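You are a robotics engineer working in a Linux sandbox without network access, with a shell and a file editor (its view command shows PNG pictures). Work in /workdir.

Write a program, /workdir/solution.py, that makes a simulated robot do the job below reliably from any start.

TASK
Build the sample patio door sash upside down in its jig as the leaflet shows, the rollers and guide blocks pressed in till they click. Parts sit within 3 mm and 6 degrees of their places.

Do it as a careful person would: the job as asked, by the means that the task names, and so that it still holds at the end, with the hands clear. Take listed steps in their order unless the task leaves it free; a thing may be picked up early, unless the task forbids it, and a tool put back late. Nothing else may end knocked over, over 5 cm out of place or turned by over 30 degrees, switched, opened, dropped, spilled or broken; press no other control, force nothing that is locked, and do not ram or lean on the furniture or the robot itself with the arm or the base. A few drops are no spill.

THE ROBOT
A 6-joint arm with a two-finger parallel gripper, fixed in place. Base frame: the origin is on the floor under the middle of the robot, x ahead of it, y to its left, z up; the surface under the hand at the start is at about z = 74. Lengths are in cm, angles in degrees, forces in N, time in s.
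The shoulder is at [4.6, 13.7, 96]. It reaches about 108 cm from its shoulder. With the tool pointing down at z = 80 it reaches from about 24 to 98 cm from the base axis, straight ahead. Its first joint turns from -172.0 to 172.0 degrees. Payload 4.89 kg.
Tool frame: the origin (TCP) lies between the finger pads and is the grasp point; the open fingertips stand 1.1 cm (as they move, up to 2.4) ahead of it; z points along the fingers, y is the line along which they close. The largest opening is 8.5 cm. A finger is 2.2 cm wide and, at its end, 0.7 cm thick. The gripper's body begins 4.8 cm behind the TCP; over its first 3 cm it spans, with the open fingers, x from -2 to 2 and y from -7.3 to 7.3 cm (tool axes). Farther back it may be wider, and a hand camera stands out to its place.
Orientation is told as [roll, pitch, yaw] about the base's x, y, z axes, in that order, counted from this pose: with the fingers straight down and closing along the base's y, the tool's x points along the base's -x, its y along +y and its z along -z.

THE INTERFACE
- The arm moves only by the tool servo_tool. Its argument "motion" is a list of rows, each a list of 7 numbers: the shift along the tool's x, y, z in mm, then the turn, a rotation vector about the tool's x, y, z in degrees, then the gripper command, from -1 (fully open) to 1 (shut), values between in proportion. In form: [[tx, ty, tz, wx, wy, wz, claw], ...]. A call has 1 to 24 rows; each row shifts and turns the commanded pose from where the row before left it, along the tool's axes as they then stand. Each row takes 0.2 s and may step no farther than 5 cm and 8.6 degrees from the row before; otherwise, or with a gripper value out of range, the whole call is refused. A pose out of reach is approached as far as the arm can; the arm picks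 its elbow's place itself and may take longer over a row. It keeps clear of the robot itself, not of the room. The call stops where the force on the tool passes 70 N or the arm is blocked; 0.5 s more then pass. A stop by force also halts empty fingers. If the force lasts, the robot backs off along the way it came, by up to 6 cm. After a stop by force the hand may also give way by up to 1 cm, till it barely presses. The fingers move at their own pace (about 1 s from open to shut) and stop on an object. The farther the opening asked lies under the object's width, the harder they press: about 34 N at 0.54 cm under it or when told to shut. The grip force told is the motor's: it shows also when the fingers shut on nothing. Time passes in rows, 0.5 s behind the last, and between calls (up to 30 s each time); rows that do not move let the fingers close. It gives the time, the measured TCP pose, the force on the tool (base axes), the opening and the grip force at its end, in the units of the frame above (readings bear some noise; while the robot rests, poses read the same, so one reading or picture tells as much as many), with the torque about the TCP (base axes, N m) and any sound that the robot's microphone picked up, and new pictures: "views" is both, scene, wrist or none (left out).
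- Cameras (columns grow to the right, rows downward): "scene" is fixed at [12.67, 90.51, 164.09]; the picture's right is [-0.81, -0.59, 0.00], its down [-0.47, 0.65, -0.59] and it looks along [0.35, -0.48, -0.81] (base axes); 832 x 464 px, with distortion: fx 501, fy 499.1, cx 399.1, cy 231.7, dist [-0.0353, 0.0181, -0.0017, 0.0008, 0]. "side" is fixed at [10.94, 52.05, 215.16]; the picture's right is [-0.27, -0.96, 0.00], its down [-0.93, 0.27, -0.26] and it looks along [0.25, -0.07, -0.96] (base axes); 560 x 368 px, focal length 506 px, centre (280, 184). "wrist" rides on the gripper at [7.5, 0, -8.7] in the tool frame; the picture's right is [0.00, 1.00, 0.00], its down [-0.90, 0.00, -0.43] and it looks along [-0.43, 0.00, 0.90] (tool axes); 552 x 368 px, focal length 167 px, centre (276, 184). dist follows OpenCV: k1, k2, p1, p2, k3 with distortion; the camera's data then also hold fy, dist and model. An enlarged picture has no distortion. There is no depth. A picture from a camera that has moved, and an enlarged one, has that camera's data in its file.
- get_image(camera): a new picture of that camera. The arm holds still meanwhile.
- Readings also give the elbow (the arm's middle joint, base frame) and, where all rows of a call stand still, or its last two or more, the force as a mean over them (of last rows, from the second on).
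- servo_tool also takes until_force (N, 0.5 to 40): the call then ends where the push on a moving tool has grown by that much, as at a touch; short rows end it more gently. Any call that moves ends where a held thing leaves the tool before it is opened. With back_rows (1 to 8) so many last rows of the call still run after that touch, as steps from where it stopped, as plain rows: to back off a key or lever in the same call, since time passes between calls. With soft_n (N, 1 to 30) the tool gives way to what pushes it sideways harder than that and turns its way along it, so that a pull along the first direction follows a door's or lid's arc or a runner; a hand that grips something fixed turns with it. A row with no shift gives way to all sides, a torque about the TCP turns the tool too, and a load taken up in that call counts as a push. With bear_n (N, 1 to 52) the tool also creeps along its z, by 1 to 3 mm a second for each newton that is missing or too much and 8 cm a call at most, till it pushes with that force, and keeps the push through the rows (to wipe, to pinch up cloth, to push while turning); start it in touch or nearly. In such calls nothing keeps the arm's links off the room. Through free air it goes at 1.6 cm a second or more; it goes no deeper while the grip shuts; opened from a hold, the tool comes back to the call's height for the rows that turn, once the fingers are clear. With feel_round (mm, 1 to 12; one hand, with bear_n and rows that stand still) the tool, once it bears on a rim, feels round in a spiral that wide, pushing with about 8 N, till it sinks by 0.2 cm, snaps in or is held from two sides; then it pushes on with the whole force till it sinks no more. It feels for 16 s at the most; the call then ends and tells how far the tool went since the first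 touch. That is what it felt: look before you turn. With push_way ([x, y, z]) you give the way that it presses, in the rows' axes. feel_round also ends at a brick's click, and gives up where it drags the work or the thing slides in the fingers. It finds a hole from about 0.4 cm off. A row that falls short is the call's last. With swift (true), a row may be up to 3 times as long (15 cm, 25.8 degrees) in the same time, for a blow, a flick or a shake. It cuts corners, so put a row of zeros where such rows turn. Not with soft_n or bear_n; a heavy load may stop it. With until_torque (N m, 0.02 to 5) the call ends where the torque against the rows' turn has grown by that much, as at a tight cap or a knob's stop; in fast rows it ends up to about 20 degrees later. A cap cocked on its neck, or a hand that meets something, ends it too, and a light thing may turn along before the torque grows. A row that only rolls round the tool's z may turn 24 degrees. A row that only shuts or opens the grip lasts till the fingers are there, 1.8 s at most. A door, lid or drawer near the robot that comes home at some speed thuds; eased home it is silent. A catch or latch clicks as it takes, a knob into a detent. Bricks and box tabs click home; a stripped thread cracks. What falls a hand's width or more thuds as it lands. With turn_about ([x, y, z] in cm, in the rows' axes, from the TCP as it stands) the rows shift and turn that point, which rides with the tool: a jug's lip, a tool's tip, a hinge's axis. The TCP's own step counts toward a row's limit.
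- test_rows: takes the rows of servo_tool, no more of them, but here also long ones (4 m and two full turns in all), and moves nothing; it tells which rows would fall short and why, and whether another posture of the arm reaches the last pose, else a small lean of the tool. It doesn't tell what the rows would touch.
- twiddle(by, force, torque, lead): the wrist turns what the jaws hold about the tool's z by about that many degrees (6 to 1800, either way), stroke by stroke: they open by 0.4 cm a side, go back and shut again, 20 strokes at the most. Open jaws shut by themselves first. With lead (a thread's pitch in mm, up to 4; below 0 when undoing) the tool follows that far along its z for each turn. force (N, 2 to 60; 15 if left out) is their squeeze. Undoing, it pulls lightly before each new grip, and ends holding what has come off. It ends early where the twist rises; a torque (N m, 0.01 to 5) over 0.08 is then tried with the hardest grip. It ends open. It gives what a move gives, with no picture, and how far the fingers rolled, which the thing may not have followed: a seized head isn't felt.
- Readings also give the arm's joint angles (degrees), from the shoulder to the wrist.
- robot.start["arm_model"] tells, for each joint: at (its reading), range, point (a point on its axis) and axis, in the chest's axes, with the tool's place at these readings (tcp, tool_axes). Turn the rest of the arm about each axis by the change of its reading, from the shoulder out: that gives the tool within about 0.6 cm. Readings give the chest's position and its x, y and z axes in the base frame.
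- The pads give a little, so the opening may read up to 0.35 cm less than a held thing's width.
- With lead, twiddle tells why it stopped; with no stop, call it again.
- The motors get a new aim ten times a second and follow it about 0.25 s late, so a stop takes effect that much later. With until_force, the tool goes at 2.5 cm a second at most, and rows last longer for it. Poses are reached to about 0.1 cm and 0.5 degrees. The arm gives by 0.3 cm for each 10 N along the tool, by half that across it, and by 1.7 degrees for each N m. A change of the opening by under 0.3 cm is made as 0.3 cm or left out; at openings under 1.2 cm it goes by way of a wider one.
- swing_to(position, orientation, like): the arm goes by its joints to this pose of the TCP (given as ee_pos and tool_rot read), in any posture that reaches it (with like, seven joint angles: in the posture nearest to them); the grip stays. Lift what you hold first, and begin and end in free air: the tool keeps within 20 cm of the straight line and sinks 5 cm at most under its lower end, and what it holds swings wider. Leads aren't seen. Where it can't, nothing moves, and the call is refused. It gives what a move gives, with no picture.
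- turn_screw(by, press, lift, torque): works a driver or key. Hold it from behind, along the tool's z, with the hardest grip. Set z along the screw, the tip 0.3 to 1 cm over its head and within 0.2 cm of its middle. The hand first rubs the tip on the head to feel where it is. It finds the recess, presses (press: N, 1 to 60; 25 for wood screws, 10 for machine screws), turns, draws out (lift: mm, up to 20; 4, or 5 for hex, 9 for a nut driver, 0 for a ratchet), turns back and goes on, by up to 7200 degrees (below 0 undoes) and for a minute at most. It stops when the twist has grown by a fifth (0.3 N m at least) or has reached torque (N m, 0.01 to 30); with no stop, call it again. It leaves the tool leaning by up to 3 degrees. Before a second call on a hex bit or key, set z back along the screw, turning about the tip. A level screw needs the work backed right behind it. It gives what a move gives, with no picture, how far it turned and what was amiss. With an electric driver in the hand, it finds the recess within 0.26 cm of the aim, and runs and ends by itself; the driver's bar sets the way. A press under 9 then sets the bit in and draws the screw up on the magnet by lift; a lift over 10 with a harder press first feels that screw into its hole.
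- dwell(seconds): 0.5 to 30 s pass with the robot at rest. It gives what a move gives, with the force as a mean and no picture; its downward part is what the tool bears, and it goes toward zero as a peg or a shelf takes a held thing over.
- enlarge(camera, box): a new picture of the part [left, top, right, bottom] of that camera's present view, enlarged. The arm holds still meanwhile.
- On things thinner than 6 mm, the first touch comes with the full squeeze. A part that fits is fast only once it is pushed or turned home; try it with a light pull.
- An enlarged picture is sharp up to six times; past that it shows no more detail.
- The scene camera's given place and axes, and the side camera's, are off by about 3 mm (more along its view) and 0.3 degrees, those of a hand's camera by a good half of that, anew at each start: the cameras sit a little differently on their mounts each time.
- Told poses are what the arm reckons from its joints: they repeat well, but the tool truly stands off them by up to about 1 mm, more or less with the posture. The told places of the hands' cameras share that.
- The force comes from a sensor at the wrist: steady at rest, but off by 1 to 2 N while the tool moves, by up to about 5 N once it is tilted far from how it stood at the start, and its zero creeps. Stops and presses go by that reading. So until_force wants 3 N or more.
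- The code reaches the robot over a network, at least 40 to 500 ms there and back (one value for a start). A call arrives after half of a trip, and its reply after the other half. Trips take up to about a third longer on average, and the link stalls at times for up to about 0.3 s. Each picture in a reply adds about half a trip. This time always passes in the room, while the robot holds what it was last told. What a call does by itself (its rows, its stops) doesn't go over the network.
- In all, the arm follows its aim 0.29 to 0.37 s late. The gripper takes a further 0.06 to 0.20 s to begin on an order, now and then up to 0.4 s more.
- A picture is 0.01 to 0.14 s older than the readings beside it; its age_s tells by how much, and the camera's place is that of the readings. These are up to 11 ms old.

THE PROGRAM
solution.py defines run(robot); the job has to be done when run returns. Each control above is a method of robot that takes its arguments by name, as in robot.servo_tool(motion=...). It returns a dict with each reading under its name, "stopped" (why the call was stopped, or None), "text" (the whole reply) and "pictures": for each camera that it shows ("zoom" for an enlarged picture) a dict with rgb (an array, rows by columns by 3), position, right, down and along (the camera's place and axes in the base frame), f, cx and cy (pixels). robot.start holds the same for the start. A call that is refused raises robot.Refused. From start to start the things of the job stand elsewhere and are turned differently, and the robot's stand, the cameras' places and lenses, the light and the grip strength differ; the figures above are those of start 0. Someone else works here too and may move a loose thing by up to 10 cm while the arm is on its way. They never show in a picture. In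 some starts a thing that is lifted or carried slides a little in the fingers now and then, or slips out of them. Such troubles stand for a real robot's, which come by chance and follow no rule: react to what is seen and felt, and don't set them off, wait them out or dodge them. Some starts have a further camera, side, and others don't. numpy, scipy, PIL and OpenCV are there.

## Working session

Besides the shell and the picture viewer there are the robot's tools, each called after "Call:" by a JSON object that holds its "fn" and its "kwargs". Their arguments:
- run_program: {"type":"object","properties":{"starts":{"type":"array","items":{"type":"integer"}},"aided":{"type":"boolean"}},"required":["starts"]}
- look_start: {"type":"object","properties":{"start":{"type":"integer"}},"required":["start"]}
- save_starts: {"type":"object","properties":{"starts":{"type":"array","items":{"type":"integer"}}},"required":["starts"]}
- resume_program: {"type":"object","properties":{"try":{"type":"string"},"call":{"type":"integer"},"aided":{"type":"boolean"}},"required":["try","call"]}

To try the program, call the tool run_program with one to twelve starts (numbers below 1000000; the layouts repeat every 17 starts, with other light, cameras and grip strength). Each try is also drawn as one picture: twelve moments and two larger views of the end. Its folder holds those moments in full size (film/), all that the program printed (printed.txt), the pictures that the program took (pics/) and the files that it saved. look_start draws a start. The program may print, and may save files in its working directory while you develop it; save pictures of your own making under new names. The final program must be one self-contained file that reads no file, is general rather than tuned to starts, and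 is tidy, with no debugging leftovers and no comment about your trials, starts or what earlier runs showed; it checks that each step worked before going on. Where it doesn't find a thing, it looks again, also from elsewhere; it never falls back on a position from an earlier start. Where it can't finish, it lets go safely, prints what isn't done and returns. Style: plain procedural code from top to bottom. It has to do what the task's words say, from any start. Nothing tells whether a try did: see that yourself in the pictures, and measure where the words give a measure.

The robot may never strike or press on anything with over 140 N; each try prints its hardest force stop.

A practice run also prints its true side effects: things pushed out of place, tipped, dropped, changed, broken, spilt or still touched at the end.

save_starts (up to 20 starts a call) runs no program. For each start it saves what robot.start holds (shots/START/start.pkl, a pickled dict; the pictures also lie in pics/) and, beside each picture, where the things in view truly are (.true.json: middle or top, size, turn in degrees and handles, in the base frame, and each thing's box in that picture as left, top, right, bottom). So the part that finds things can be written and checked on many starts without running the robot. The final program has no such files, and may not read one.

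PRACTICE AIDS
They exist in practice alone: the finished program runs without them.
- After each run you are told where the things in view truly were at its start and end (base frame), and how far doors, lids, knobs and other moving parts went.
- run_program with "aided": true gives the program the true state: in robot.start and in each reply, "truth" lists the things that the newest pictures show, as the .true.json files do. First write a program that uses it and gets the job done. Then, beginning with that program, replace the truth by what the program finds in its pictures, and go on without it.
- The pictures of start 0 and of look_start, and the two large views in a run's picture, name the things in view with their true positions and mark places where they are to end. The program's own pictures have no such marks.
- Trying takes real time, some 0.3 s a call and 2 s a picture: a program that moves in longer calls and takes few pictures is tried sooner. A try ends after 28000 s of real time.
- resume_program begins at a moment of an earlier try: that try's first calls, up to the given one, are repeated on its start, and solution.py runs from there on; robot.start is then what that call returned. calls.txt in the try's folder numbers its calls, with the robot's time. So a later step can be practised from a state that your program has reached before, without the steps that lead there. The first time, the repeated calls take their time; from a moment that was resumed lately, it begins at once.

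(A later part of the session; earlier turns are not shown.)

```bash
cd /workdir; cat src/c_vision.py; sed -n 1,260p src/d_survey.py
```

```text
# ---------------------------------------------------------------- pictures

NOMINAL_MOUNT = frame((7.5, 0, -8.75), (0, -25.5, 0)) @ turned(z=90)


def view_of(picture, on_hand):
    """A picture with its camera, the tool's pose and the boxes of the robot that may show in it."""
    told = frame(picture['position'])
    told[:3, :3] = Rotation.from_matrix(np.array([picture[k] for k in ('right', 'down', 'along')]).T).as_matrix()
    tool, hand = told @ inv(NOMINAL_MOUNT) if on_hand else arm.aim, hand_boxes(arm.opening)
    return Record(image=picture['rgb'].astype('f4'), told=told, on_hand=on_hand, tool=tool,
                  focal=np.array([picture['f'], picture.get('fy', picture['f'])]),
                  centre=np.array([picture['cx'], picture['cy']]) - 0.5, dist=picture.get('dist'),
                  robot=tool @ hand[4:] if on_hand else arm_boxes(joints_for(tool)[0], hand)[0])


def camera_of(view):
    return view.told @ (arm.mount_error if view.on_hand else world.scene_error)


def project(view, points, camera=None):
    camera = camera_of(view) if camera is None else camera
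    local = (points - camera[:3, 3]) @ camera[:3, :3]
    flat = local[..., :2] / np.maximum(local[..., 2:], 1e-3)
    if view.dist is not None:
        r2 = (flat ** 2).sum(-1, keepdims=True)
        flat = flat * (1 + view.dist[0] * r2 + view.dist[1] * r2 ** 2)
    return flat * view.focal + view.centre


def sample(image, pixels, outside=np.nan):
    pixels = pixels.astype('f4')
    return cv2.remap(image, pixels[..., 0], pixels[..., 1], cv2.INTER_LINEAR, borderValue=(outside,) * 4)


def enlarged(camera, whole, pixel, zoom):
    size = np.array(whole.image.shape[1::-1])
    half = size / zoom / 2
    pixel = np.clip(pixel, half, size - half)
    reply = robot.enlarge(camera=camera, box=[int(v) for v in (*pixel - half, *pixel + half)])
    return view_of(reply['pictures']['zoom'], whole.on_hand)


def photo(zoom=1.75, middle=None):
    """An enlarged picture from the hand's camera, around a point or of all ahead of the fingers."""
    whole = arm.whole_view
    pixel = (whole.centre[0], 0) if middle is None else project(whole, np.asarray(middle), arm.aim @ NOMINAL_MOUNT)
    view = enlarged('wrist', whole, pixel, zoom)
    if arm.load:
        arm.load.pose = view.tool @ arm.hold
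    return view


def scene_photo(middle, height):
    """An enlarged picture from the fixed camera that takes in a height around a point."""
    whole = world.whole_view
    zoom = len(whole.image) * norm(middle - whole.told[:3, 3]) / whole.focal[0] / height
    return enlarged('scene', whole, project(whole, middle), zoom)


# ---------------------------------------------------------------- fitting shapes to edges

def hidden(points, eye, solids):
    covered = np.zeros(len(points), bool)
    for solid in solids:
        if not len(points) or ((np.vstack([points, eye]) @ solid[:, :3].T).min(0) > solid[:, 3]).any():
            continue
        here, there = points @ solid[:, :3].T - solid[:, 3], solid[:, :3] @ eye - solid[:, 3]
        cross = here / np.where(np.abs(here - there) < 1e-9, 1e-9, here - there)
        enter = np.where(here > 0, np.where(there > 0, 2, cross), 0).max(1)
        leave = np.where((here <= 0) & (there > 0), cross, 1).min(1)
        covered |= enter < leave
    return covered


def blockers(view, *ignored):
    """The solids that may hide something in a view: the robot and the other things."""
    return np.array([solid_of(b) for b in [*view.robot, *(t.pose @ b for t in others(*ignored) for b in t.kind.opaque)]])


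def edge_profiles(view, camera, shape, pose, reach, solids):
    """Spots on the visible edges of a shape, and the picture's contrast across each, within reach."""
    eye = apply(inv(pose), camera[:3, 3])
    scale = view.focal[0] / max((pose[:3, 3] - camera[:3, 3]) @ camera[:3, 2], 5)
    start, end, face, other_face = shape.edges.transpose(1, 0, 2)
    counts = np.maximum(1, np.round(norm(end - start, axis=1) * scale / 7)).astype(int)
    edge = np.repeat(np.arange(len(counts)), counts)
    piece = (end - start)[edge] / counts[edge, None]
    spots = start[edge] + piece * (np.arange(len(edge)) - np.repeat(np.cumsum(counts) - counts, counts) + 0.5)[:, None]
    rays = unit(eye - spots)
    pixels = project(view, apply(pose, spots), camera)
    along = project(view, apply(pose, spots + 0.4 * piece), camera) - pixels
    seen = np.maximum((rays * face[edge]).sum(1), (rays * other_face[edge]).sum(1)) > 0.03
    seen &= ((pixels > 4) & (pixels < np.array(view.image.shape[1::-1]) - 5)).all(1) & (norm(along, axis=1) > 0.6)
    outside = (spots + 0.02 * (face + other_face)[edge])[seen]
    seen[seen] = ~hidden(outside, eye, shape.solids) & ~hidden(apply(pose, outside), camera[:3, 3], solids)
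    if not seen.any():
        return None
    pixels, along = pixels[seen], along[seen]
    across = unit(along)[:, ::-1] * [1, -1]
    reach = max(reach * scale, 1.5)
    offsets = np.arange(-np.ceil(reach) - 3, np.ceil(reach) + 3.1, 0.5)
    strip = (pixels[:, None, None] + offsets[:, None, None] * across[:, None, None]
             + np.linspace(-1, 1, 5)[:, None] * along[:, None, None])
    strip = np.clip(strip, 0, np.array(view.image.shape[1::-1]) - 1.01).reshape(len(pixels), -1, 2)
    colours = sample(view.image, strip, 0).reshape(len(pixels), -1, 5, 3).mean(2)
    contrast = 2 * norm(gaussian_filter1d(colours, 1.6, axis=1, order=1), axis=2)
    return Record(spots=spots[seen], pixels=pixels, across=across, offsets=offsets, contrast=contrast, reach=reach)


def match_edges(view, camera, shape, pose, reach, solids):
    """Adds to the profiles where the nearest clear edge of the picture lies, and how sure that is."""
    found = edge_profiles(view, camera, shape, pose, reach, solids)
    if found is None:
        return None
    contrast, offsets = found.contrast, found.offsets[1:-1]
    peaks = (contrast[:, 1:-1] >= contrast[:, :-2]) & (contrast[:, 1:-1] > contrast[:, 2:]) & (np.abs(offsets) <= found.reach)
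    scores = peaks * contrast[:, 1:-1] ** 0.6 * np.exp(-1.2 * (offsets / found.reach) ** 2)
    best, rows = scores.argmax(1), np.arange(len(scores))
    before, peak, after = (contrast[rows, best + k] for k in range(3))
    offset = offsets[best] + 0.25 * (before - after) / np.minimum(before - 2 * peak + after, -1e-6)
    found.weight = (scores.max(1) > 0) * peak ** 2 / (peak ** 2 + 5 ** 2)
    found.pixels = found.pixels + np.where(found.weight > 0, offset, 0)[:, None] * found.across
    return found


def fit_edges(layout, spread, reaches, guess=0):
    """Finds the values that make shapes fit the edges in pictures.

    layout(values) lists (view, camera, shape, pose, hiding solids); spread is how far each
    value may be from zero. Gives the values, and for each spot on the edges how well it then fits.
    """
    spread = np.array(spread, float)
    values = np.zeros(len(spread)) + guess
    for reach in reaches:
        matches = [match_edges(*item[:4], reach, item[4]) for item in layout(values)]
        if not any(matches):
            return values, np.zeros(1)

        def misses(trial):
            return np.concatenate([((project(view, apply(pose, m.spots), camera) - m.pixels) * m.across).sum(1)
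                                   for (view, camera, _, pose, _), m in zip(layout(trial), matches) if m])

        sure = np.concatenate([m.weight for m in matches if m])
        tolerance = np.concatenate([np.full(len(m.weight), max(0.2 * m.reach, 0.5)) for m in matches if m])
        miss = misses(values)
        slopes = np.stack([(misses(values + 1e-3 * d) - miss) / 1e-3 for d in np.eye(len(values))], 1)
        change = 0 * values
        for widen in (4, 3, 2, 1, 1, 1, 1):
            weight = sure / (1 + ((miss + slopes @ change) / (widen * tolerance)) ** 2)
            change = -np.linalg.solve(slopes.T @ (slopes * weight[:, None]) + np.diag(spread ** -2),
                                      slopes.T @ (weight * miss) + values / spread ** 2)
        values = values + change
    return values, sure * np.exp(-(miss + slopes @ change) ** 2 / 2)


def fit_pose(thing, pose, views, spread, reaches, pivot=None, masks=()):
    """Refines the pose of a thing; spread is its freedom along and about the axes of the pivot or the room.

    Edges inside the masks, which are boxes, are left out.
    """
    pivot = frame(pose[:3, 3]) if pivot is None else pivot
    solids = [[*blockers(view, thing), *map(solid_of, masks)] for view in views]
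    free = np.nonzero(spread)[0]

    def placed(values):
        full = np.zeros(6)
        full[free] = values
        return pivot @ frame(full[:3], full[3:]) @ inv(pivot) @ pose

    values, fits = fit_edges(
        lambda values: [(v, camera_of(v), thing.kind.shape, placed(values), s) for v, s in zip(views, solids)],
        np.array(spread)[free], reaches)
    return Record(pose=placed(values), quality=fits.mean(), evidence=(fits - 0.3).sum(), count=len(fits))


# ---------------------------------------------------------------- finding the bench

BENCH_DEPTH, BENCH_WIDTH = 48, 84
BENCH_TINT = np.array([0.05, -0.2])


def tints(image):
    """Brightness, red over green and blue over green, all as logarithms."""
    logs = np.log(image + 10)
    return np.stack([logs.mean(-1), logs[..., 0] - logs[..., 1], logs[..., 2] - logs[..., 1]], -1)


def grid(pose, half_x, half_y, cell):
    x, y = np.meshgrid(*[np.arange(-half + cell / 2, half, cell) for half in (half_x, half_y)], indexing='ij')
    return apply(pose, np.stack([x, y, 0 * x], -1))


def find_bench(view):
    """The pose of the middle of the beige bench top; its x points to the wall."""
    outline = np.zeros((BENCH_DEPTH + 8, BENCH_WIDTH + 8), 'f4')
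    outline[4:-4, 4:-4] = 1
    front, sides = np.zeros_like(outline), np.zeros_like(outline)
    front[3:5, 4:-4] = 0.5 / BENCH_WIDTH
    sides[4:-4, [3, 4, -5, -4]] = 0.25 / BENCH_DEPTH
    patch = outline / outline.sum() - 0.5 * (1 - outline) / (1 - outline).sum()
    best = (-np.inf, None)
    for yaw in range(-15, 16, 3):
        points = grid(frame((60, 0, world.top), (0, 0, yaw)), 70, 120, 1)
        seen = tints(sample(view.image, project(view, points)))
        beige = np.nan_to_num(np.exp(-(((seen[..., 1:] - BENCH_TINT) / 0.11) ** 2).sum(-1) / 2)).astype('f4')
        steps = [np.minimum(np.nan_to_num(norm(np.gradient(seen, axis=k), axis=-1)), 0.15).astype('f4') for k in (0, 1)]
        score = cv2.filter2D(beige, -1, patch) + cv2.filter2D(steps[0], -1, 2 * front) + cv2.filter2D(steps[1], -1, 2 * sides)
        if score.max() > best[0]:
            best = (score.max(), frame(points.reshape(-1, 3)[score.argmax()] - [0.5, 0.5, 0], (0, 0, yaw)))
    note('bench', float(best[0]), show(best[1]))  #DEV
    return best[1]


def refine_bench(views):
    """The bench's pose, set by its front edge."""
    front = Record(edges=rim(rectangle(BENCH_DEPTH / 2, BENCH_WIDTH / 2), 0.01).edges[1:2], solids=[])
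    bench = Record(kind=Record(shape=front))
    fits = [fit_pose(bench, world.bench @ frame((x, 0, 0)), views, (0.2, 0, 0, 0, 0, 0.1), (0.3,)) for x in np.arange(-3, 3.1, 0.3)]
    return max(fits, key=lambda fit: fit.evidence).pose


def keep_out_around(bench):
    """The wall, and the room that things on the neighbouring benches may take up, beyond any part that has strayed there."""
    back, side = BENCH_DEPTH / 2, BENCH_WIDTH / 2
    boxes = [box((back - 0.5, back + 40), (-200, 200), (-70, 150))]
    parts = [inv(bench) @ thing.pose @ thing.kind.bulk for thing in loose_parts()]
    for sign in (-1, 1):
        free = max([side + 2.5] + [sign * part[1, 3] + extent(part)[1] + 1 for part in parts])
        boxes += [box((-back, back), sign * np.array([free, side + 60]), (0, 11)),
                  box((4, back), sign * np.array([max(free, side + 6), side + 60]), (0, 33))]
    return bench @ np.array(boxes)


def looking(eye, target, yaw):
    """The tool pose with the camera at eye and the fingers parallel to its line of sight to the target."""
    sight = unit(target - eye)
    lean = unit(np.cross([0, 0, -1], sight)) * np.degrees(np.arccos(-sight[2]))
    return frame(eye, lean) @ turned(z=yaw) @ POINTING_DOWN @ frame(-NOMINAL_MOUNT[:3, 3])


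def usable(poses, carried, around, margin):
    joints, reached = joints_for(poses)
    boxes = arm_boxes(joints[reached], carried)
    reached[reached] = (clearance(boxes, around) > margin) & (off_bench(boxes) > margin)
    return reached


def look_from(eye, target, yaw, zoom=1.75):
    """A picture of the target from the nearest spot to eye that the arm can get to, or None."""
    inward = unit((arm.shoulder - eye) * [1, 1, 0])
    shifts = sorted((inward * back + [0, 0, up] for back in range(0, 40, 3) for up in range(0, 20, 3)), key=norm)
    poses = np.array([looking(eye + shift, target, yaw) for shift in shifts])
    for pose in poses[usable(poses, carried_boxes(), obstacles(), 2.5)][:3]:
        if route(arm.aim, pose, carried_boxes(), obstacles()):
            travel(pose)
            return photo(zoom, target if zoom > 1.75 else None)
    return None


def survey_views(shift):
    """Pictures of the whole bench from a row of spots before it and a row above it."""
    spots = [(-25, -28), (6, -30), (6, -6), (-25, -4), (-25, 20), (5, 18), (2, 38), (-25, 40)]
    ends = apply(world.bench, [(0, -30, 0), (0, 30, 0)])
    if norm(ends - arm.aim[:3, 3], axis=1).argmin():
        spots.reverse()
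    return with_colours([look_from(apply(world.bench, (x + shift, y - shift, 42)), apply(world.bench, (-5, 0.8 * y, 0)), 0)
                         for x, y in spots])


def calibrate(views):
    """Finds how the hand's camera really sits, from pictures of the jig with the hand turned different ways."""
    solids = [blockers(view, world.jig) for view in views]
    jig = fit_pose(world.jig, world.jig.pose, views[-4:], FLAT, (0.7, 0.5)).pose

    def poses(values):
        return frame(values[:3], values[3:6]), jig @ frame(values[6:9], (0, 0, values[9]))

    def layout(values):
        error, pose = poses(values)
        return [(view, view.told @ error, JIG.shape, pose, s) for view, s in zip(views, solids)]

    def attempt(x, y):
        return fit_edges(layout, [0.1] * 3 + [0.15] * 3 + [1, 1, 0.03, 3], (0.4, 0.3, 0.25, 0.15, 0.1, 0.1), np.r_[x, y, np.zeros(8)])

    values, fits = max(itertools.starmap(attempt, [(0, 0), *rectangle(0.25, 0.25)]), key=lambda fit: fit[1].mean())
    note('calibration', values, float(fits.mean()))  #DEV
    arm.mount_error, world.jig.pose = poses(values)


def calibrate_scene(view, things):
    """Finds how the fixed camera really looks, from things whose places are known. Tells whether they fit."""
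    solids = [blockers(view, thing) for thing in things]

    def error(values):
        return frame(values[:3], values[3:])

    def layout(values):
        return [(view, view.told @ error(values), thing.kind.shape, thing.pose, s) for thing, s in zip(things, solids)]

    tries = [fit_edges(layout, [0.1, 0.1, 0.15, 0.3, 0.3, 0.1], (0.5, 0.3, 0.2, 0.12), np.r_[0, 0, 0, x, y, 0])
             for x, y in itertools.product((-0.6, -0.3, 0, 0.3, 0.6), repeat=2)]
    values, fits = max(tries, key=lambda fit: fit[1].mean())
    note('scene calibration', values, float(fits.mean()), len(fits))  #DEV
    world.scene_error = error(values)
    return fits.mean() > 0.4 and len(fits) > 60


# ---------------------------------------------------------------- finding things on the bench

CELL = 0.25
SLICE = (BENCH_DEPTH / 2 + 3, BENCH_WIDTH / 2 + 9)
FLAT = (1, 1, 0, 0, 0, 8)


def ramp(values, low, high):
    return np.clip((values - low) / (high - low), 0, 1)


def against_bench(view):
    """The tints of a view, less those of the bare bench nearby."""
    seen = tints(cv2.GaussianBlur(view.image, (0, 0), 0.8))
    on_bench = sample(seen, project(view, grid(world.bench, 23, 41, 0.5))).reshape(-1, 3)
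    on_bench = on_bench[norm(on_bench[:, 1:] - BENCH_TINT, axis=1) < 0.2]
    seen -= np.median(on_bench if len(on_bench) > 50 else seen.reshape(-1, 3), 0)
    for _ in range(2):
        small = seen[2::4, 2::4]
        bare = np.exp(-((small / [0.25, 0.035, 0.05]) ** 2).sum(-1, keepdims=True)).astype('f4')
        drift = cv2.GaussianBlur(small * bare, (0, 0), 10) / (cv2.GaussianBlur(bare, (0, 0), 10)[..., None] + 0.02)
        seen -= cv2.resize(drift, seen.shape[1::-1])
    return seen


def colour_maps(view):
    """For each colour, how well a pixel goes with it: 1 if it has it, 0 on the bench, 0.4 on other things."""
    light, red, blue = against_bench(view).transpose(2, 0, 1)
    dark = ramp(3 * (red + blue) - light, 0.5, 0.75) * ramp(light, -0.25, -0.4)
    neutral = ramp(blue - red / 2, 0.05, 0.11)
    silver = neutral * ramp(light, -0.75, -0.55)
    maps = dict(dark=dark, silver=silver, white=silver * ramp(light, -0.3, -0.05), grey=silver * ramp(light, 0.2, 0),
                wood=ramp(red - blue, 0.12, 0.22) * ramp(light, -1.1, -0.8))
    other = 0.4 * np.max([neutral, *maps.values()], 0)
    return {colour: np.maximum(share, other).astype('f4') for colour, share in maps.items()}


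def with_colours(views):
    """The views that could be taken, each with its maps of colours."""
    return [Record(**vars(view), colours=colour_maps(view)) for view in views if view]


def covered(view, boxes):
    """The pixels that some boxes take up."""
    mask = np.zeros(view.image.shape[:2], 'u1')
    camera = camera_of(view)
    corners = np.array(list(itertools.product((-1, 1), repeat=3)))
    lattice = np.array([a + (b - a) * k / 8 for a, b in itertools.combinations(corners, 2) if norm(a - b) == 2 for k in range(9)])
    for some_box in boxes:
        points = apply(some_box, lattice)
        points = points[(points - camera[:3, 3]) @ camera[:3, 2] > 1]
        if len(points):
            cv2.fillConvexPoly(mask, cv2.convexHull(np.round(project(view, points)).astype('i4')), 1)
    return cv2.dilate(mask, np.ones((3, 3))) > 0


def unexplained(view, colour, things):
    """A view's map of a colour, with gaps where the robot and some things are."""
    return np.where(covered(view, [*view.robot, *(t.pose @ b for t in things for b in t.kind.boxes)]), np.nan, view.colours[colour])


def colour_slice(views, maps, height):
    """How well all views agree on a colour, over a plane at some height above the bench."""
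    points = grid(raised(world.bench, height), *SLICE, CELL)
    corners = points[[0, 0, -1, -1], [0, -1, 0, -1]]
    cells = np.array([[0, 0], [1, 0], [0, 1], [1, 1]]) * (np.array(points.shape[1::-1]) - 1)
    logs = []
    for view, share in zip(views, maps):
        camera = camera_of(view)
        lens = np.array([[view.focal[0], 0, view.centre[0]], [0, view.focal[1], view.centre[1]], [0, 0, 1]])
        warp = np.linalg.lstsq(np.c_[cells, np.ones(4)], apply(inv(camera), corners) @ lens.T, rcond=None)[0].T
        logs.append(np.log(0.08 + cv2.warpPerspective(share, warp, points.shape[1::-1], borderValue=np.nan,
                                                      flags=cv2.INTER_LINEAR | cv2.WARP_INVERSE_MAP)))
    count = np.isfinite(logs).sum(0)
    return np.where(count > 0, np.exp((np.nansum(logs, 0) + 0.5 * np.log(0.3)) / (count + 0.5)) - 0.08, 0).astype('f4')


def rectangles_in(plane, half, yaws, wanted, open_sides=(0, 1, 2, 3)):
    """Where rectangles of a size stand out from a slice: (score, pose on the bench), best first."""
    span = int(norm(plane.shape)) + 1
    inner = np.maximum(np.round((np.array(half) - 0.2) / CELL).astype(int), 1)
    near = inner + 3
    far = near + 3
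    strips = [(near[0], far[0], -inner[1], inner[1]), (-far[0], -near[0], -inner[1], inner[1]),
              (-inner[0], inner[0], near[1], far[1]), (-inner[0], inner[0], -far[1], -near[1])]
    peaks, edge = [], far.max()
    for yaw in yaws:
        warp = cv2.getRotationMatrix2D((span / 2 - 0.5, span / 2 - 0.5), yaw, 1)
        warp[:, 2] += np.array(plane.shape[::-1]) / 2 - span / 2
        sums = cv2.integral(np.pad(cv2.warpAffine(plane, warp, (span, span), flags=cv2.INTER_LINEAR | cv2.WARP_INVERSE_MAP), edge),
                            sdepth=cv2.CV_32F)

        def mean(top, bottom, left, right):
            a, b, c, d = (sums[edge + i:edge + i + span, edge + j:edge + j + span] for i in (top, bottom) for j in (left, right))
            return (a - b - c + d) / ((bottom - top) * (right - left))

        sides = np.array([mean(*strips[k]) for k in open_sides])
        score = mean(-inner[0], inner[0], -inner[1], inner[1]) - 0.5 * (sides.max(0) + sides.mean(0))
        for _ in range(wanted):
            _, best, _, (column, row) = cv2.minMaxLoc(score)
            cv2.circle(score, (column, row), int(max(inner.min() * 2, inner.max(), 6)), -1, -1)
            peaks.append((best, world.bench @ turned(z=yaw) @ frame(np.array([row - span / 2, column - span / 2, 0]) * CELL)))
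    chosen = []
    for score, pose in sorted(peaks, key=lambda peak: -peak[0]):
        if score > 0.15 and all(norm(pose[:3, 3] - other[:3, 3]) > max(min(half), 0.5 * max(half), 1.5) for _, other in chosen):
            chosen.append((score, pose))
    return chosen[:wanted]


def part_of(kind, pose):
    return Record(kind=kind, pose=pose, built=False, doubtful=False, merit=0, shifts=0)


def same_pose(kind, a, b, distance=0.5, angle=10):
    return any((apart(a, b @ turn) < (distance, angle)).all() for turn in kind.alike)


def resting_ways(kind):
    """Turns that bring each axis of a thing up, leaving out those that make no difference."""
    if kind in (JIG, HOLDER):
        return [turned()]
    return [turned(), turned(x=90), turned(y=90)][:2 if kind.half[0] == kind.half[1] else 3]


def standing(kind, way, foot):
    """The pose of a thing that stands in a way on a spot."""
```

```bash
cd /workdir; sed -n 260,510p src/d_survey.py; cat src/e_grasp.py
```

```text
    """The pose of a thing that stands in a way on a spot."""
    return foot @ frame((0, 0, np.abs(way[2, :3]) @ kind.half)) @ way


def on_wheel(kind, pose):
    return kind is ROLLER and pose[2, 2] < -0.5


def nearest_way(kind, pose):
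    """The way of standing on a face that is most like a pose."""
    return max((way for way in FACES_UP if not on_wheel(kind, way)), key=lambda way: way[2, :3] @ pose[2, :3])


def settled(kind, pose):
    """The pose on the bench that is most like a pose."""
    way = nearest_way(kind, pose)
    return standing(kind, way, level(pose @ inv(way), world.top))


def underside(kind, pose):
    return apply(pose, kind.shape.edges[:, 0])[:, 2].min()


def flips(kind, pose, slack=0.01):
    """The pose of a thing, and the different ones in which it takes up the same room, give or take slack."""
    half, poses = extent(kind.bulk), [pose]
    for turn in [] if kind in (JIG, HOLDER) else CUBE_TURNS:
        other = pose @ frame(kind.bulk[:3, 3]) @ turn @ frame(-kind.bulk[:3, 3])
        other = raised(other, lowest(pose @ kind.bulk[None]) - lowest(other @ kind.bulk[None]))
        fills = np.abs(extent(turn @ kind.bulk) - half).max() < slack
        if fills and underside(kind, other) > world.top - 0.7 and not any(same_pose(kind, other, p) for p in poses):
            poses.append(other)
    return poses


def colour_at(point, colour, views):
    shares = [sample(view.colours[colour], project(view, point)[None, None])[0, 0] for view in views]
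    return np.mean([share for share in shares if np.isfinite(share)] or [0])


def best_fit(thing, poses, views, spread, reaches):
    """The best fit of a thing from several first guesses, whichever way round it is.

    A roller's wheel has to show its colour. The seal looks much the same upside down, which is the less likely way.
    """
    def worth(fit):
        wheel = colour_at(apply(fit.pose, (0, 0, 1.2)), 'wood', views) if thing.kind is ROLLER else 1
        inverted = thing.kind is SEAL and fit.pose[2, 2] < -0.5
        return fit.evidence - abs(fit.evidence) * (0.7 * (1 - wheel) + 0.22 * inverted)

    rough = max((fit_pose(thing, pose, views, spread, reaches[:-1]) for pose in poses), key=lambda fit: fit.evidence)
    return max((fit_pose(thing, pose, views, spread, reaches[1:]) for pose in flips(thing.kind, rough.pose)), key=worth)


def candidates(kind, way, views, maps, wanted):
    """Things of a kind that may be resting in a way, each with a merit."""
    bulk = standing(kind, way, np.eye(4)) @ kind.bulk
    half = extent(bulk)
    plane = colour_slice(views, maps, bulk[2, 3] + half[2] - 0.15)
    period = 90 if half[0] == half[1] else 180
    spots = rectangles_in(plane, half[:2], np.arange(0, period, np.clip(np.degrees(0.4 / half[:2].max()), 2, 12)), wanted)
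    if half[:2].max() < 1.3 * half[:2].min() < 3:
        nudges = [turned(z=yaw) for yaw in range(0, period, 30)]
    else:
        nudges = [frame(np.eye(3)[half[:2].argmin()] * shift) for shift in (0, -0.45, 0.45)]
        nudges += [turned(z=yaw) for yaw in (-3, 3) if half[:2].max() > 4]
    upright_pane = kind is PANE and way[2, 2] > 0.5
    if upright_pane:
        spots += [(0.8, t.pose) for t in world.things if t.kind is HOLDER]
        spots += [(score, raised(spot, BOARD)) for score, spot in spots]
        nudges = [frame((shift, 0, 0), (lean, 0, 0)) for shift in (0, -0.8, 0.8) for lean in (-2, 2)]
    found = []
    for score, spot in spots:
        thing = part_of(kind, spot)
        poses = [standing(kind, way, spot @ nudge @ frame(bulk[:3, 3] * [-1, -1, 0])) for nudge in nudges]
        fit = best_fit(thing, poses, views, (1, 1, 0, 2, 2, 8) if upright_pane else FLAT, (0.6, 0.35, 0.2))
        thing.pose, thing.quality, thing.merit = fit.pose, fit.quality, score * fit.quality ** 2
        if abs(apply(inv(world.bench), fit.pose[:3, 3])[0]) < BENCH_DEPTH / 2 - 0.3:
            found.append(thing)
    return found


def strayed(pose):
    """Whether a pose is on a neighbouring bench, where other things may look like a part."""
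    return abs(apply(inv(world.bench), pose[:3, 3])[1]) > BENCH_WIDTH / 2 + 1


def may_lean(thing):
    """A guide block on its side may lie level or lean on its stem."""
    return thing.kind is GUIDE and abs(thing.pose[2, 2]) < 0.9


def missing(kind):
    return dict((k.name, count) for k, count in STOCK)[kind.name] - sum(t.kind is kind for t in world.things)


def search(kinds, views):
    """Adds to the known things those of the kinds that the views show."""
    for _ in range(2):
        maps = {kind.name: [unexplained(view, kind.colour, world.things) for view in views] for kind in kinds if missing(kind)}
        found = [thing for kind in kinds if missing(kind) for way in resting_ways(kind)
                 for thing in candidates(kind, way, views, maps[kind.name], missing(kind) + 1 + 3 * world.upset)]
        count = len(world.things)
        for thing in sorted(found, key=lambda t: strayed(t.pose) - t.merit):
            taken = [t.pose @ t.kind.boxes for t in world.things if {t.kind.name, thing.kind.name} != {PANE.name, HOLDER.name}]
            free = clearance((thing.pose @ thing.kind.boxes)[None], np.concatenate(taken))[0] > -0.3
            if free and thing.merit > .04: note('   cand', thing.kind.name, show(thing.pose), float(thing.quality), float(thing.merit), missing(thing.kind))  #DEV
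            if free and missing(thing.kind) and thing.quality > 0.42 and thing.merit > 0.08:
                thing.doubtful = (thing.quality < 0.55 or strayed(thing.pose) or may_lean(thing)) and thing.kind not in (JIG, HOLDER)
                world.things.append(thing)
        if len(world.things) == count:
            break


def find_leaflet(views):
    """The leaflet in a list, which is empty if the views do not show it."""
    plane = colour_slice(views, [view.colours['silver'] for view in views], 0.5)
    leaflet = part_of(LEAFLET, world.bench)
    for score, spot in rectangles_in(plane, (1.5, 21), np.arange(-30, 31, 2), 4, open_sides=(1, 3)):
        fit = fit_pose(leaflet, spot @ frame((-1.5, 0, 0)), views, FLAT, (1.5, 1, 0.6, 0.3))
        if abs(apply(inv(world.bench), fit.pose[:3, 3])[0]) < BENCH_DEPTH / 2 - 5 and score * fit.quality > leaflet.merit:
            leaflet.pose, leaflet.merit = fit.pose, score * fit.quality
    return [leaflet] if leaflet.merit > 0.1 else []


# ---------------------------------------------------------------- finding parts that have fallen

FREE = (0.5, 0.5, 0.5, 8, 8, 8)


def skin_of(kind):
    """Spots on the faces that have a part's colour, and their normals, scaled by each spot's share of the outline."""
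    spots, normals = [], []
    for face in (some_box @ turn for some_box in kind.opaque[:1 if kind is ROLLER else None] for turn in FACES_UP):
        half = norm(face[:3, :2], axis=0)
        steps = [(np.arange(count) + 0.5) / count * 2 - 1 for count in np.clip(np.round(half / 0.35), 1, 10)]
        on_face = apply(face, list(itertools.product(*steps, [1])))
        spots += [*on_face]
        normals += [unit(face[:3, 2]) * half.prod() / len(on_face)] * len(on_face)
    return np.array(spots), 4 * np.array(normals) / norm(normals, axis=1).sum()


def stray_colour(kind, views):
    """For each view, where a part's colour shows against the bench, the jig or the holder and is not accounted for."""
    things, top = [t for t in world.things if t.kind.colour != 'wood'], world.bench @ box((-24, 24), (-42, 42), (-0.1, 0))
    return [np.where(covered(view, [top]), unexplained(view, kind.colour, things), np.nan) for view in views]


def stray_spots(kind, views):
    """The few spots on or a little over the bench that have a part's colour from all sides."""
    heights, maps = (0.6, 1.6, 2.8, 4.2, 6), stray_colour(kind, views)
    shares = np.array([cv2.blur(colour_slice(views, maps, height), (4, 4)) for height in heights]).ravel()
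    points = np.array([grid(raised(world.bench, height), *SLICE, CELL) for height in heights]).reshape(-1, 3)
    spots = []
    while len(spots) < 3 and shares.max() > 0.4:
        spots.append(points[shares.argmax()])
        shares[norm((points - spots[-1])[:, :2], axis=1) < 1.5 + kind.half.max()] = 0
    return spots


def best_covers(kind, spot, views, guess):
    """The poses at a spot in which a part's outline best covers its colour, found by trial, and how well they do."""
    spots, normals = skin_of(kind)
    maps = [np.nan_to_num(2 * share - 1, nan=-0.1) for share in stray_colour(kind, views)]
    chance = np.random.default_rng(0)
    levers = np.sqrt((spots ** 2).sum(1).mean() - (spots ** 2).mean(0))

    def cover(turns, places):
        points = spots @ turns.transpose(0, 2, 1) + places[:, None]
        sunk = np.maximum(world.top - points[..., 2].min(1), 0)
        points[..., 2] += sunk[:, None]
        places[:, 2] += sunk
        areas = np.array([np.einsum('pij,pi->pj', turns, unit(camera_of(view)[:3, 3] - places)) @ normals.T for view in views]).clip(0)
        return (areas * [sample(share, project(view, points), 0) for view, share in zip(views, maps)]).sum(2).mean(0)

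    turns = Rotation.from_quat(chance.normal(size=(4000, 4))).as_matrix()
    places = spot - np.einsum('pij,pj->pi', turns, chance.choice(spots, 4000)) + chance.normal(0, 0.4, (4000, 3))
    if guess:
        turns[0], places[0] = guess.pose[:3, :3], guess.pose[:3, 3]
    best = cover(turns, places).argsort()[-12:]
    for noise in np.geomspace(0.6, 0.06, 14):
        steps = chance.normal(0, noise, (12, 50, 6)) * (np.arange(50) > 0)[:, None]
        turns = turns[best].repeat(50, 0) @ Rotation.from_rotvec(steps[..., 3:].reshape(-1, 3) / levers).as_matrix()
        places = (places[best, None] + 0.6 * steps[..., :3]).reshape(-1, 3)
        covers = cover(turns, places)
        best = covers.reshape(12, 50).argmax(1) + 50 * np.arange(12)
    best = best[np.argsort(-covers[best])[:6]]
    return [np.r_[np.c_[turns[k], places[k]], [[0, 0, 0, 1]]] for k in best], covers[best[0]]


def could_rest(kind, pose):
    """Whether a part at a pose is over the bench, stands on something and is not inside anything."""
    gaps = [clearance((pose @ kind.boxes)[None], t.pose @ t.kind.boxes)[0] for t in world.things]
    over_bench = (np.abs(apply(inv(world.bench), pose[:3, 3])[:2]) < (BENCH_DEPTH / 2 + 0.5, SLICE[1])).all()
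    return over_bench and min(gaps) > -0.8 - 0.2 * kind.half.max() and min(*gaps, underside(kind, pose) - world.top) < 0.7


def locate(kind, spot, views, guess=None):
    """A part at a spot in whatever pose fits best. It lies flat on the bench if that fits about as well."""
    poses, cover = best_covers(kind, spot, views, guess)
    poses += [guess.pose] if guess else []
    thing = part_of(kind, poses[0])
    fit = best_fit(thing, poses, views, FREE, (0.5, 0.3, 0.2, 0.12))
    flats = [standing(kind, way, level(fit.pose @ inv(way), world.top)) for way in FACES_UP if not on_wheel(kind, way)]
    flat = best_fit(thing, flats, views, FLAT, (0.5, 0.3, 0.2, 0.12))
    fit = flat if flat.quality > 0.9 * fit.quality and flat.count > 0.5 * fit.count else fit
    support = max(cover, 4 * (fit.quality - 0.44) * (fit.count > 150), 0)
    thing.pose, thing.quality, thing.merit = fit.pose, fit.quality, support * fit.quality * could_rest(kind, fit.pose)
    note('   locate', kind.name, len(views), show(fit.pose), 'cover', float(cover), 'q', float(fit.quality), fit.count, 'merit', float(thing.merit), versus(thing, fit.pose))  #DEV
    return thing


def views_round(spot, large):
    """Close pictures of a spot from the sides from which it can be seen."""
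    solids = [solid_of(t.pose @ b) for t in world.things for b in t.kind.boxes]
    eyes = [spot + (32 if large else 24) * turned(z=yaw)[:3, :3] @ unit(np.array([0.7, 0, 1])) for yaw in range(0, 360, 45)]
    eyes = [eye for eye in eyes if not hidden(spot[None] + [0, 0, 0.5], eye, solids)[0]]
    eyes = [spot + [0, 0, 30]] + eyes[::2 if len(eyes) > 5 else 1]
    return with_colours([look_from(eye, spot, 0, 1.8 if large else 3) for eye in eyes])


def examine(guess):
    """Looks closely from several sides at where a part is thought to be, and notes what is found there."""
    world.things = others(guess)
    unseen = box((-24, 24), (-42, 42), (0, 14 if missing(STILE) or missing(PANE) else 4))
    world.keep_out = np.array([*world.keep_out, *guess.pose @ guess.kind.boxes, world.bench @ unseen])
    close = views_round(guess.pose[:3, 3], guess.kind.half.max() > 3)
    world.keep_out = keep_out_around(world.bench)
    spot = apply(guess.pose, guess.kind.opaque[0][:3, 3])
    found = [locate(kind, spot, close, guess) for kind, _ in STOCK[2:] if missing(kind) and close]
    best = max(found, key=lambda t: t.merit, default=None)
    if best and best.quality > 0.39 and best.merit > (0.12 if best.quality > 0.5 else 0.2):
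        world.things.append(best)


def find_fallen(views):
    """Takes a close look at the parts that are in doubt, and at spots where a missing part may lie in any pose."""
    checked = []
    for _ in range(8):
        guesses = [t for t in world.things if t.doubtful]
        guesses = guesses or [locate(kind, spot, views) for kind, _ in STOCK[2:] if missing(kind) for spot in stray_spots(kind, views)]
        guesses = [t for t in guesses if t.doubtful or (t.merit > 0.03 and all(apart(t.pose, pose)[0] > 2 for pose in checked))]
        if not guesses:
            return
        guess = max(guesses, key=lambda t: t.merit)
        checked.append(guess.pose)
        examine(guess)


# ---------------------------------------------------------------- choosing a grip

HOPELESS = 16


def handles_of(kind, axis):
    """The blocks of a part that the pads can pinch along one of its axes, and spots on it to aim them at."""
    if kind.half[axis] > 3 or (axis == 2 and kind not in (HEAD_RAIL, ROLLER_RAIL, SEAL)):
        return [], []
    if kind is ROLLER:
        wheel = [box((-1.2, 1.2), (-0.42, 0.42), (0.5, 1.7))] if axis == 1 else []
        return [kind.bulk] + wheel, [(0, 0, z) for z in (-0.7, -0.35, 0, 0.6, 1.2)]
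    if kind is GUIDE:
        return [box((-1.1, 1.1), (-1.1, 1.1), (0.1, 0.9)), kind.boxes[1]], [(0, 0, 0.5), (0, 0, -0.7)]
    if kind is SEAL and axis == 2:
        return [box((-1.7, 1.7), (-0.6, 0.6), (-1.2, 1.13))], [(0, 0, 0)]
    if kind is SEAL:
        return [box((-1.8, 1.8), (-0.7, 0.7), (-1.2, 0)), box((-1.67, 1.67), (-0.57, 0.57), (0, 1))], [(0, 0, -0.6), (0, 0, 0.6)]
    ends = np.array([-1, 1]) * (kind.half[2] - 1)
    if kind is PANE:
        return [kind.bulk], [(x, 0, 0.9 * z) for x in (-6, -3, 0, 3, 6) for z in ends] + [(-7.2, 0, 0), (7.2, 0, 0)]
    if kind in (HEAD_RAIL, ROLLER_RAIL):
        return [kind.bulk], [(x, 0, z) for x in (-3, 0, 3) for z in ends]
    return [kind.bulk], [(0, 0, z) for z in (*ends, *ends / 2, 0)]


def grips_of(kind):
    """The ways to hold a part: tool poses in its frame, with width, middle of the contact and a cost."""
    pad = grid(frame((0, 0, -1.8), (90, 0, 0)), 1.1, 1.8, 0.2).reshape(-1, 3)
    grips = []
    for axis, across in enumerate((turned(z=90), turned(), turned(x=90))):
        blocks, spots = handles_of(kind, axis)
        for spot, angle, depth in itertools.product(spots, range(0, 360, 15), (-0.3, 0, 0.3, 0.6, 0.9, 1.2)):
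            tips = frame(spot * (1 - np.eye(3)[axis])) @ across @ turned(y=angle) @ frame((0, 0, depth))
            points = apply(tips, pad)
            widths = np.max([(np.abs(np.delete(apply(inv(b), points), axis, 1)) < 1).all(1) * 2 * b[axis, axis] for b in blocks], 0)
            touching = points[widths > max(widths.max() - 0.05, 0)]
            area = 0.04 * len(touching)
            tool = tips @ frame((0, 0, -fingertip(widths.max())))
            if area > 0.7 and clearance((tool @ hand_boxes(widths.max())[:4])[None], kind.boxes)[0] > 1:
                grips += [(tool @ turn, widths.max(), touching.mean(0), 2.5 / area + 0.1 * widths.max()) for turn in HALF_TURN]
    tools, widths, contacts, costs = map(np.array, zip(*grips))
    return Record(tools=tools, widths=widths, contacts=contacts, costs=costs, skews=0 * costs)


def standoff(kind, pose, tool, width):
    """The tool drawn back along its fingers till they are clear of a part."""
    rise = (pose[2, 3] + np.abs(pose[2, :3]) @ kind.half + 2.5) - (tool[..., 2, 3] + fingertip(width) * tool[..., 2, 2])
    back = tool.copy()
    back[..., :3, 3] -= tool[..., :3, 2] * np.clip(rise / np.maximum(-tool[..., 2, 2], 0.5), 4, 9)[..., None]
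    return back


def rough_grips(thing):
    """Grips that only do to shift a part: near the ends of a rail, or turned about the upright against a smaller part's faces."""
    grips = thing.kind.grips
    offsets, yaws = np.array([(x, 0) for x in (0, -6.5, 6.5)] if thing.kind.half[0] > 3 else [(0, a) for a in (0, 15, -15, 30, -30, 45)]).T
    changes = [frame((offset, 0, 0), yaw * thing.pose[2, :3]) for offset, yaw in zip(offsets, yaws)]
    tools = np.concatenate([change @ grips.tools for change in changes])
    contacts = np.concatenate([apply(change, grips.contacts) for change in changes])
    skews = np.repeat(np.abs(yaws), len(grips.tools))
    spans = 2 * extent(inv(tools) @ thing.kind.bulk)[:, 1]
    widths = np.where(skews > 0, np.ceil(2 * spans) / 2, np.tile(grips.widths, len(yaws)))
    costs = np.tile(grips.costs, len(yaws)) + 0.15 * skews + np.where(widths < 7.1, 0, np.inf)
    return Record(tools=tools, widths=widths, contacts=contacts, costs=costs, skews=skews)


def grip_costs(kind, grips, pose, rise, play, things):
    """What speaks against each grip on a part at a pose among things: lean, tight room, leverage and a poor view.

    rise is how far the part goes straight up from there, play how much wider the fingers open.
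    """
    tools = pose @ grips.tools
    lean = np.degrees(np.arccos(np.clip(-tools[:, 2, 2], -1, 1)))
    sight = unit(pose[:3, 3] - (tools @ NOMINAL_MOUNT)[:, :3, 3])
    costs = (lean / 30) ** 1.5 + 1.2 * (1 + sight[:, 2]) + 0.6 * norm((grips.contacts @ pose[:3, :3].T)[:, :2], axis=1)
    tips = tools[:, 2, 3] + fingertip(grips.widths) * tools[:, 2, 2] - 1.1 * np.abs(tools[:, 2, 0])
    costs[(lean > 93) | (tips < world.top + 0.1) | np.isinf(grips.costs)] = np.inf
    tight = np.concatenate([t.pose @ t.kind.boxes for t in things if t.built or t.kind is HOLDER])
    loose = np.concatenate([world.keep_out] + [t.pose @ t.kind.boxes for t in things if not (t.built or t.kind is HOLDER)])
    back = standoff(kind, pose, tools, grips.widths)
    middle = tools.copy()
    middle[:, :3, 3] = (tools + back)[:, :3, 3] / 2
    widths, which = np.unique(grips.widths, return_inverse=True)
    gaps = np.full((2, len(tools)), 1.5)
    for poses, extra in ((tools, 0), (tools, play), (middle, play), (back, play), (frame((0, 0, rise)) @ tools, 0)):
        left = np.nonzero(np.isfinite(costs))[0]
        if not len(left):
            break
        joints, reached = joints_for(poses[left])
        costs[left] += np.where(reached, 0.02 * np.maximum(35 - joints[:, 2], 0), np.inf)
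        joints, left = joints[reached], left[reached]
        boxes = arm_boxes(joints, np.array([hand_boxes(min(w + extra, FULL_OPENING)) for w in widths])[which[left]])
        gaps[:, left] = np.minimum(gaps[:, left], [np.minimum(clearance(boxes, tight, 1.5), off_bench(boxes)),
                                                   clearance(boxes, loose, 1.5)])
        costs[(gaps[0] < 0.13) | (gaps[1] < 0.2)] = np.inf
    return costs + 3 * np.maximum(0.4 - gaps[0], 0) + 2 * (1.5 - gaps[1]) ** 2


def lift_of(thing):
    return 3.0 if thing.kind is PANE else 1.5


def sash_before(kind):
    """The parts of the sash as they will stand when the last part of a kind is fetched."""
    count = max(index for index, step in enumerate(STEPS) if step.kind is kind)
    return [Record(kind=step.kind, pose=world.jig.pose @ step.place, built=True) for step in STEPS[:count]]


def cost_later(kind, pose):
    """What it will cost to take a part at a pose beside the grown sash."""
    things = [t for t in world.things if t.kind in (JIG, HOLDER, LEAFLET)] + sash_before(kind)
    return min((kind.grips.costs + grip_costs(kind, kind.grips, pose, 1.5, 1.6, things)).min(), HOPELESS)


def free_spots(thing, way):
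    """Three roomy spots on the bench within easy reach, for a part that rests in a way."""
    spots = np.array([frame(p) for p in grid(world.bench, BENCH_DEPTH / 2 - 8, BENCH_WIDTH / 2 - 10, 2).reshape(-1, 3)])
    length = (np.abs(way[:2, :3]) @ thing.kind.half).max()
    probes = [turned(z=yaw) @ box((-length, length), (-0.1, 0.1), (0, 12)) for yaw in range(0, 180, 30)]
    probes = probes if length > 3 else [box((-0.1, 0.1), (-0.1, 0.1), (0, 12))]
    room = np.max([clearance(spots[:, None] @ probe, obstacles(thing), 13) for probe in probes], 0)
    worth = room - 0.2 * np.maximum(np.abs(norm(spots[:, :2, 3] - arm.shoulder[:2], axis=1) - 58) - 8, 0)
    worth -= 0.05 * norm(spots[:, :2, 3] - thing.pose[:2, 3], axis=1) + 10 * (room < 3.6)
    chosen = []
    for _ in range(3):
        chosen.append(spots[worth.argmax()])
        worth[norm(spots[:, :3, 3] - chosen[-1][:3, 3], axis=1) < 14] = -np.inf
    return chosen


def resting_places(thing, ways=None):
    """Poses in which a part can be put down to be taken again: on the bench, or for the pane in its holder.

    A guide block cannot be brought from its head to its side in one grip, so it may be set on an edge from which it tips over.
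    """
    kind, around, places = thing.kind, obstacles(thing), []
    if kind is PANE:
        return [Record(pose=standing(kind, turned(y=90 * k), raised(t.pose, BOARD) @ turn), rise=4, cost=3 + k % 2, final=False)
                for t in world.things if t.kind is HOLDER for k in range(4) for turn in HALF_TURN]
    if ways is None:
        ways = FACES_UP + [turned(x=105)] if kind is GUIDE and thing.pose[2, 2] < -0.5 else FACES_UP
    for spot, way, yaw in [(spot, way, yaw) for way in ways for spot in free_spots(thing, way) for yaw in range(0, 360, 30)]:
        passed = np.linspace(thing.pose[:3, 3], spot[:3, 3], 12)
        detour = 0.03 * norm(passed[0] - passed[-1]) + 0.5 * (norm(passed - world.jig.pose[:3, 3], axis=1) < 12).sum()
        pose = standing(kind, way, spot @ turned(z=yaw))
        half = np.abs(way[:3, :3]) @ kind.half
        steady = half[:2].min() / half[2] > 0.1 and not on_wheel(kind, pose)
        on_bench = (np.abs(apply(inv(world.bench), pose[:3, 3])) + extent(inv(world.bench) @ pose @ kind.boxes[0]))[0] < BENCH_DEPTH / 2
        if steady and on_bench and clearance((pose @ kind.boxes)[None], around)[0] > 2:
            places.append(Record(pose=pose, rise=1.5, cost=2.5 + detour + 0.4 * half[2] / half[:2].min(), final=False))
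    return places


def taking_costs(thing, grips):
    """The cost of taking a part with each grip, and how much wider than the part the fingers then open."""
    wide, narrow = (grip_costs(thing.kind, grips, thing.pose, lift_of(thing), play, others(thing)) + 2 * (2 - play) for play in (2, 1))
    tools = thing.pose @ grips.tools
    costs = grips.costs + np.minimum(wide, narrow) + 0.002 * np.abs(joints_for(tools)[0] - joints_for(arm.aim)[0]).max(1)
    for failed in world.failed_grips:
        change = np.abs(inv(failed) @ tools)
        costs += 4 * ((change[:, :3, 3].max(1) < 1.5) & (change[:, 1, 1] > 0.9) & (change[:, 2, 2] > 0.9))
    return costs, np.where(wide <= narrow, 2.0, 1.0)


def plans_from(thing, grips, plays, goals, table):
    """The cheapest grips for each goal, from a table of costs."""
    plans = []
    for goal, costs in zip(goals, table):
        for k in np.argsort(costs)[:4]:
            if np.isfinite(costs[k]):
                swing = np.ptp(joints_for(np.array([thing.pose, goal.pose]) @ grips.tools[k])[0], axis=0).max()
                plans.append(Record(thing=thing, goal=goal, cost=costs[k] + 0.002 * swing, tool=grips.tools[k], width=grips.widths[k],
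                                    contact=grips.contacts[k], skew=grips.skews[k], play=plays[k], slide=None))
    return plans


def direct_plans(thing, goals):
    """Ways to bring a part to one of its goals with one grip."""
    kind, grips = thing.kind, thing.kind.grips
    taking, plays = taking_costs(thing, grips)
    table = [taking + grip_costs(kind, grips, goal.pose, goal.rise, 1.2, others(thing)) + goal.cost for goal in goals]
    return plans_from(thing, grips, plays, goals, table)


def regrip_plans(thing, goals):
    """Ways to bring a part to a resting place from which a few more grips lead to one of its goals."""
    kind, grips = thing.kind, thing.kind.grips
    taking, plays = taking_costs(thing, grips)
    rests = resting_places(thing)
    if not rests or np.isinf(taking).all():
        return []
    onward = np.min([grip_costs(kind, grips, goal.pose, goal.rise, 1.2, others(thing)) + goal.cost for goal in goals], 0)
    resting = np.array([grip_costs(kind, grips, rest.pose, rest.rise, 1.6, others(thing)) for rest in rests])
    for _ in range(3):
        via = resting + ((resting + grips.costs + onward).min(1) + [rest.cost for rest in rests])[:, None]
        onward = np.minimum(onward, via.min(0))
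    return plans_from(thing, grips, plays, rests, taking + via)


def shifting_plans(thing):
    """Ways to bring a part, the same way up, to a roomier spot."""
    grips = rough_grips(thing)
    taking, plays = taking_costs(thing, grips)
    best = np.argsort(taking)[:60]
    grips = Record(**{name: values[best] for name, values in vars(grips).items()})
    rests = resting_places(thing, [nearest_way(thing.kind, thing.pose)])
    rests = [rest for rest in rests if apart(rest.pose, thing.pose)[0] > 5 and np.isfinite(taking[best[0]])]
    table = [taking[best] + grip_costs(thing.kind, grips, rest.pose, rest.rise, 1.6, others(thing)) + rest.cost + cost_later(thing.kind, rest.pose)
             for rest in rests]
    return plans_from(thing, grips, plays[best], rests, table)


def sliding_plans(pane):
    """Ways to slide a pane that lies on its face: off what is under it, and after that part way over the bench's edge."""
    start, plans = settled(PANE, pane.pose), []
    propped = (apart(start, pane.pose) > (0.6, 4)).any()
    depth = apply(inv(world.bench), start[:3, 3])[0] + BENCH_DEPTH / 2
    for inset, side in itertools.product((8, 11, 14) if propped else (2.3,), range(-20, 21, 2)) if abs(start[2, 1]) > 0.5 else ():
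        shift = world.bench[:3, :3] @ [inset - depth, side, 0]
        passed = np.array([frame(part) @ start @ PANE.boxes * [1, 10, 1, 1] for part in np.linspace(0, shift, 12)])
        gaps = np.array([clearance(passed, obstacle[None]) for obstacle in obstacles(pane)])
        if gaps[:, -1].min() > 0.5 and (gaps > np.minimum(gaps[:, :1], 0.5) - 0.1).all():
            goal = frame(shift) @ start
            taking = 0 if propped else (PANE.grips.costs + grip_costs(PANE, PANE.grips, goal, 3, 2, others(pane))).min()
            plans.append(Record(thing=pane, slide=shift, cost=taking + 0.15 * norm(shift) - 0.5 * gaps[:, -1].min()))
    return [plan for plan in plans if np.isfinite(plan.cost)]


def first_with_a_way(plans):
    """The cheapest plan for which the arm has a clear way to the part, and with it to the goal."""
    for plan in sorted(plans, key=lambda plan: plan.cost)[:24]:
        thing, goal = plan.thing, plan.goal
        opened = hand_boxes(min(plan.width + plan.play, FULL_OPENING))
        loaded = np.concatenate([hand_boxes(plan.width), inv(plan.tool) @ thing.kind.boxes])
        if (route(arm.aim, standoff(thing.kind, thing.pose, thing.pose @ plan.tool, plan.width), opened, obstacles())
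                and route(raised(thing.pose, lift_of(thing)) @ plan.tool, raised(goal.pose, goal.rise) @ plan.tool, loaded, obstacles(thing))):
            return plan
    return None
```

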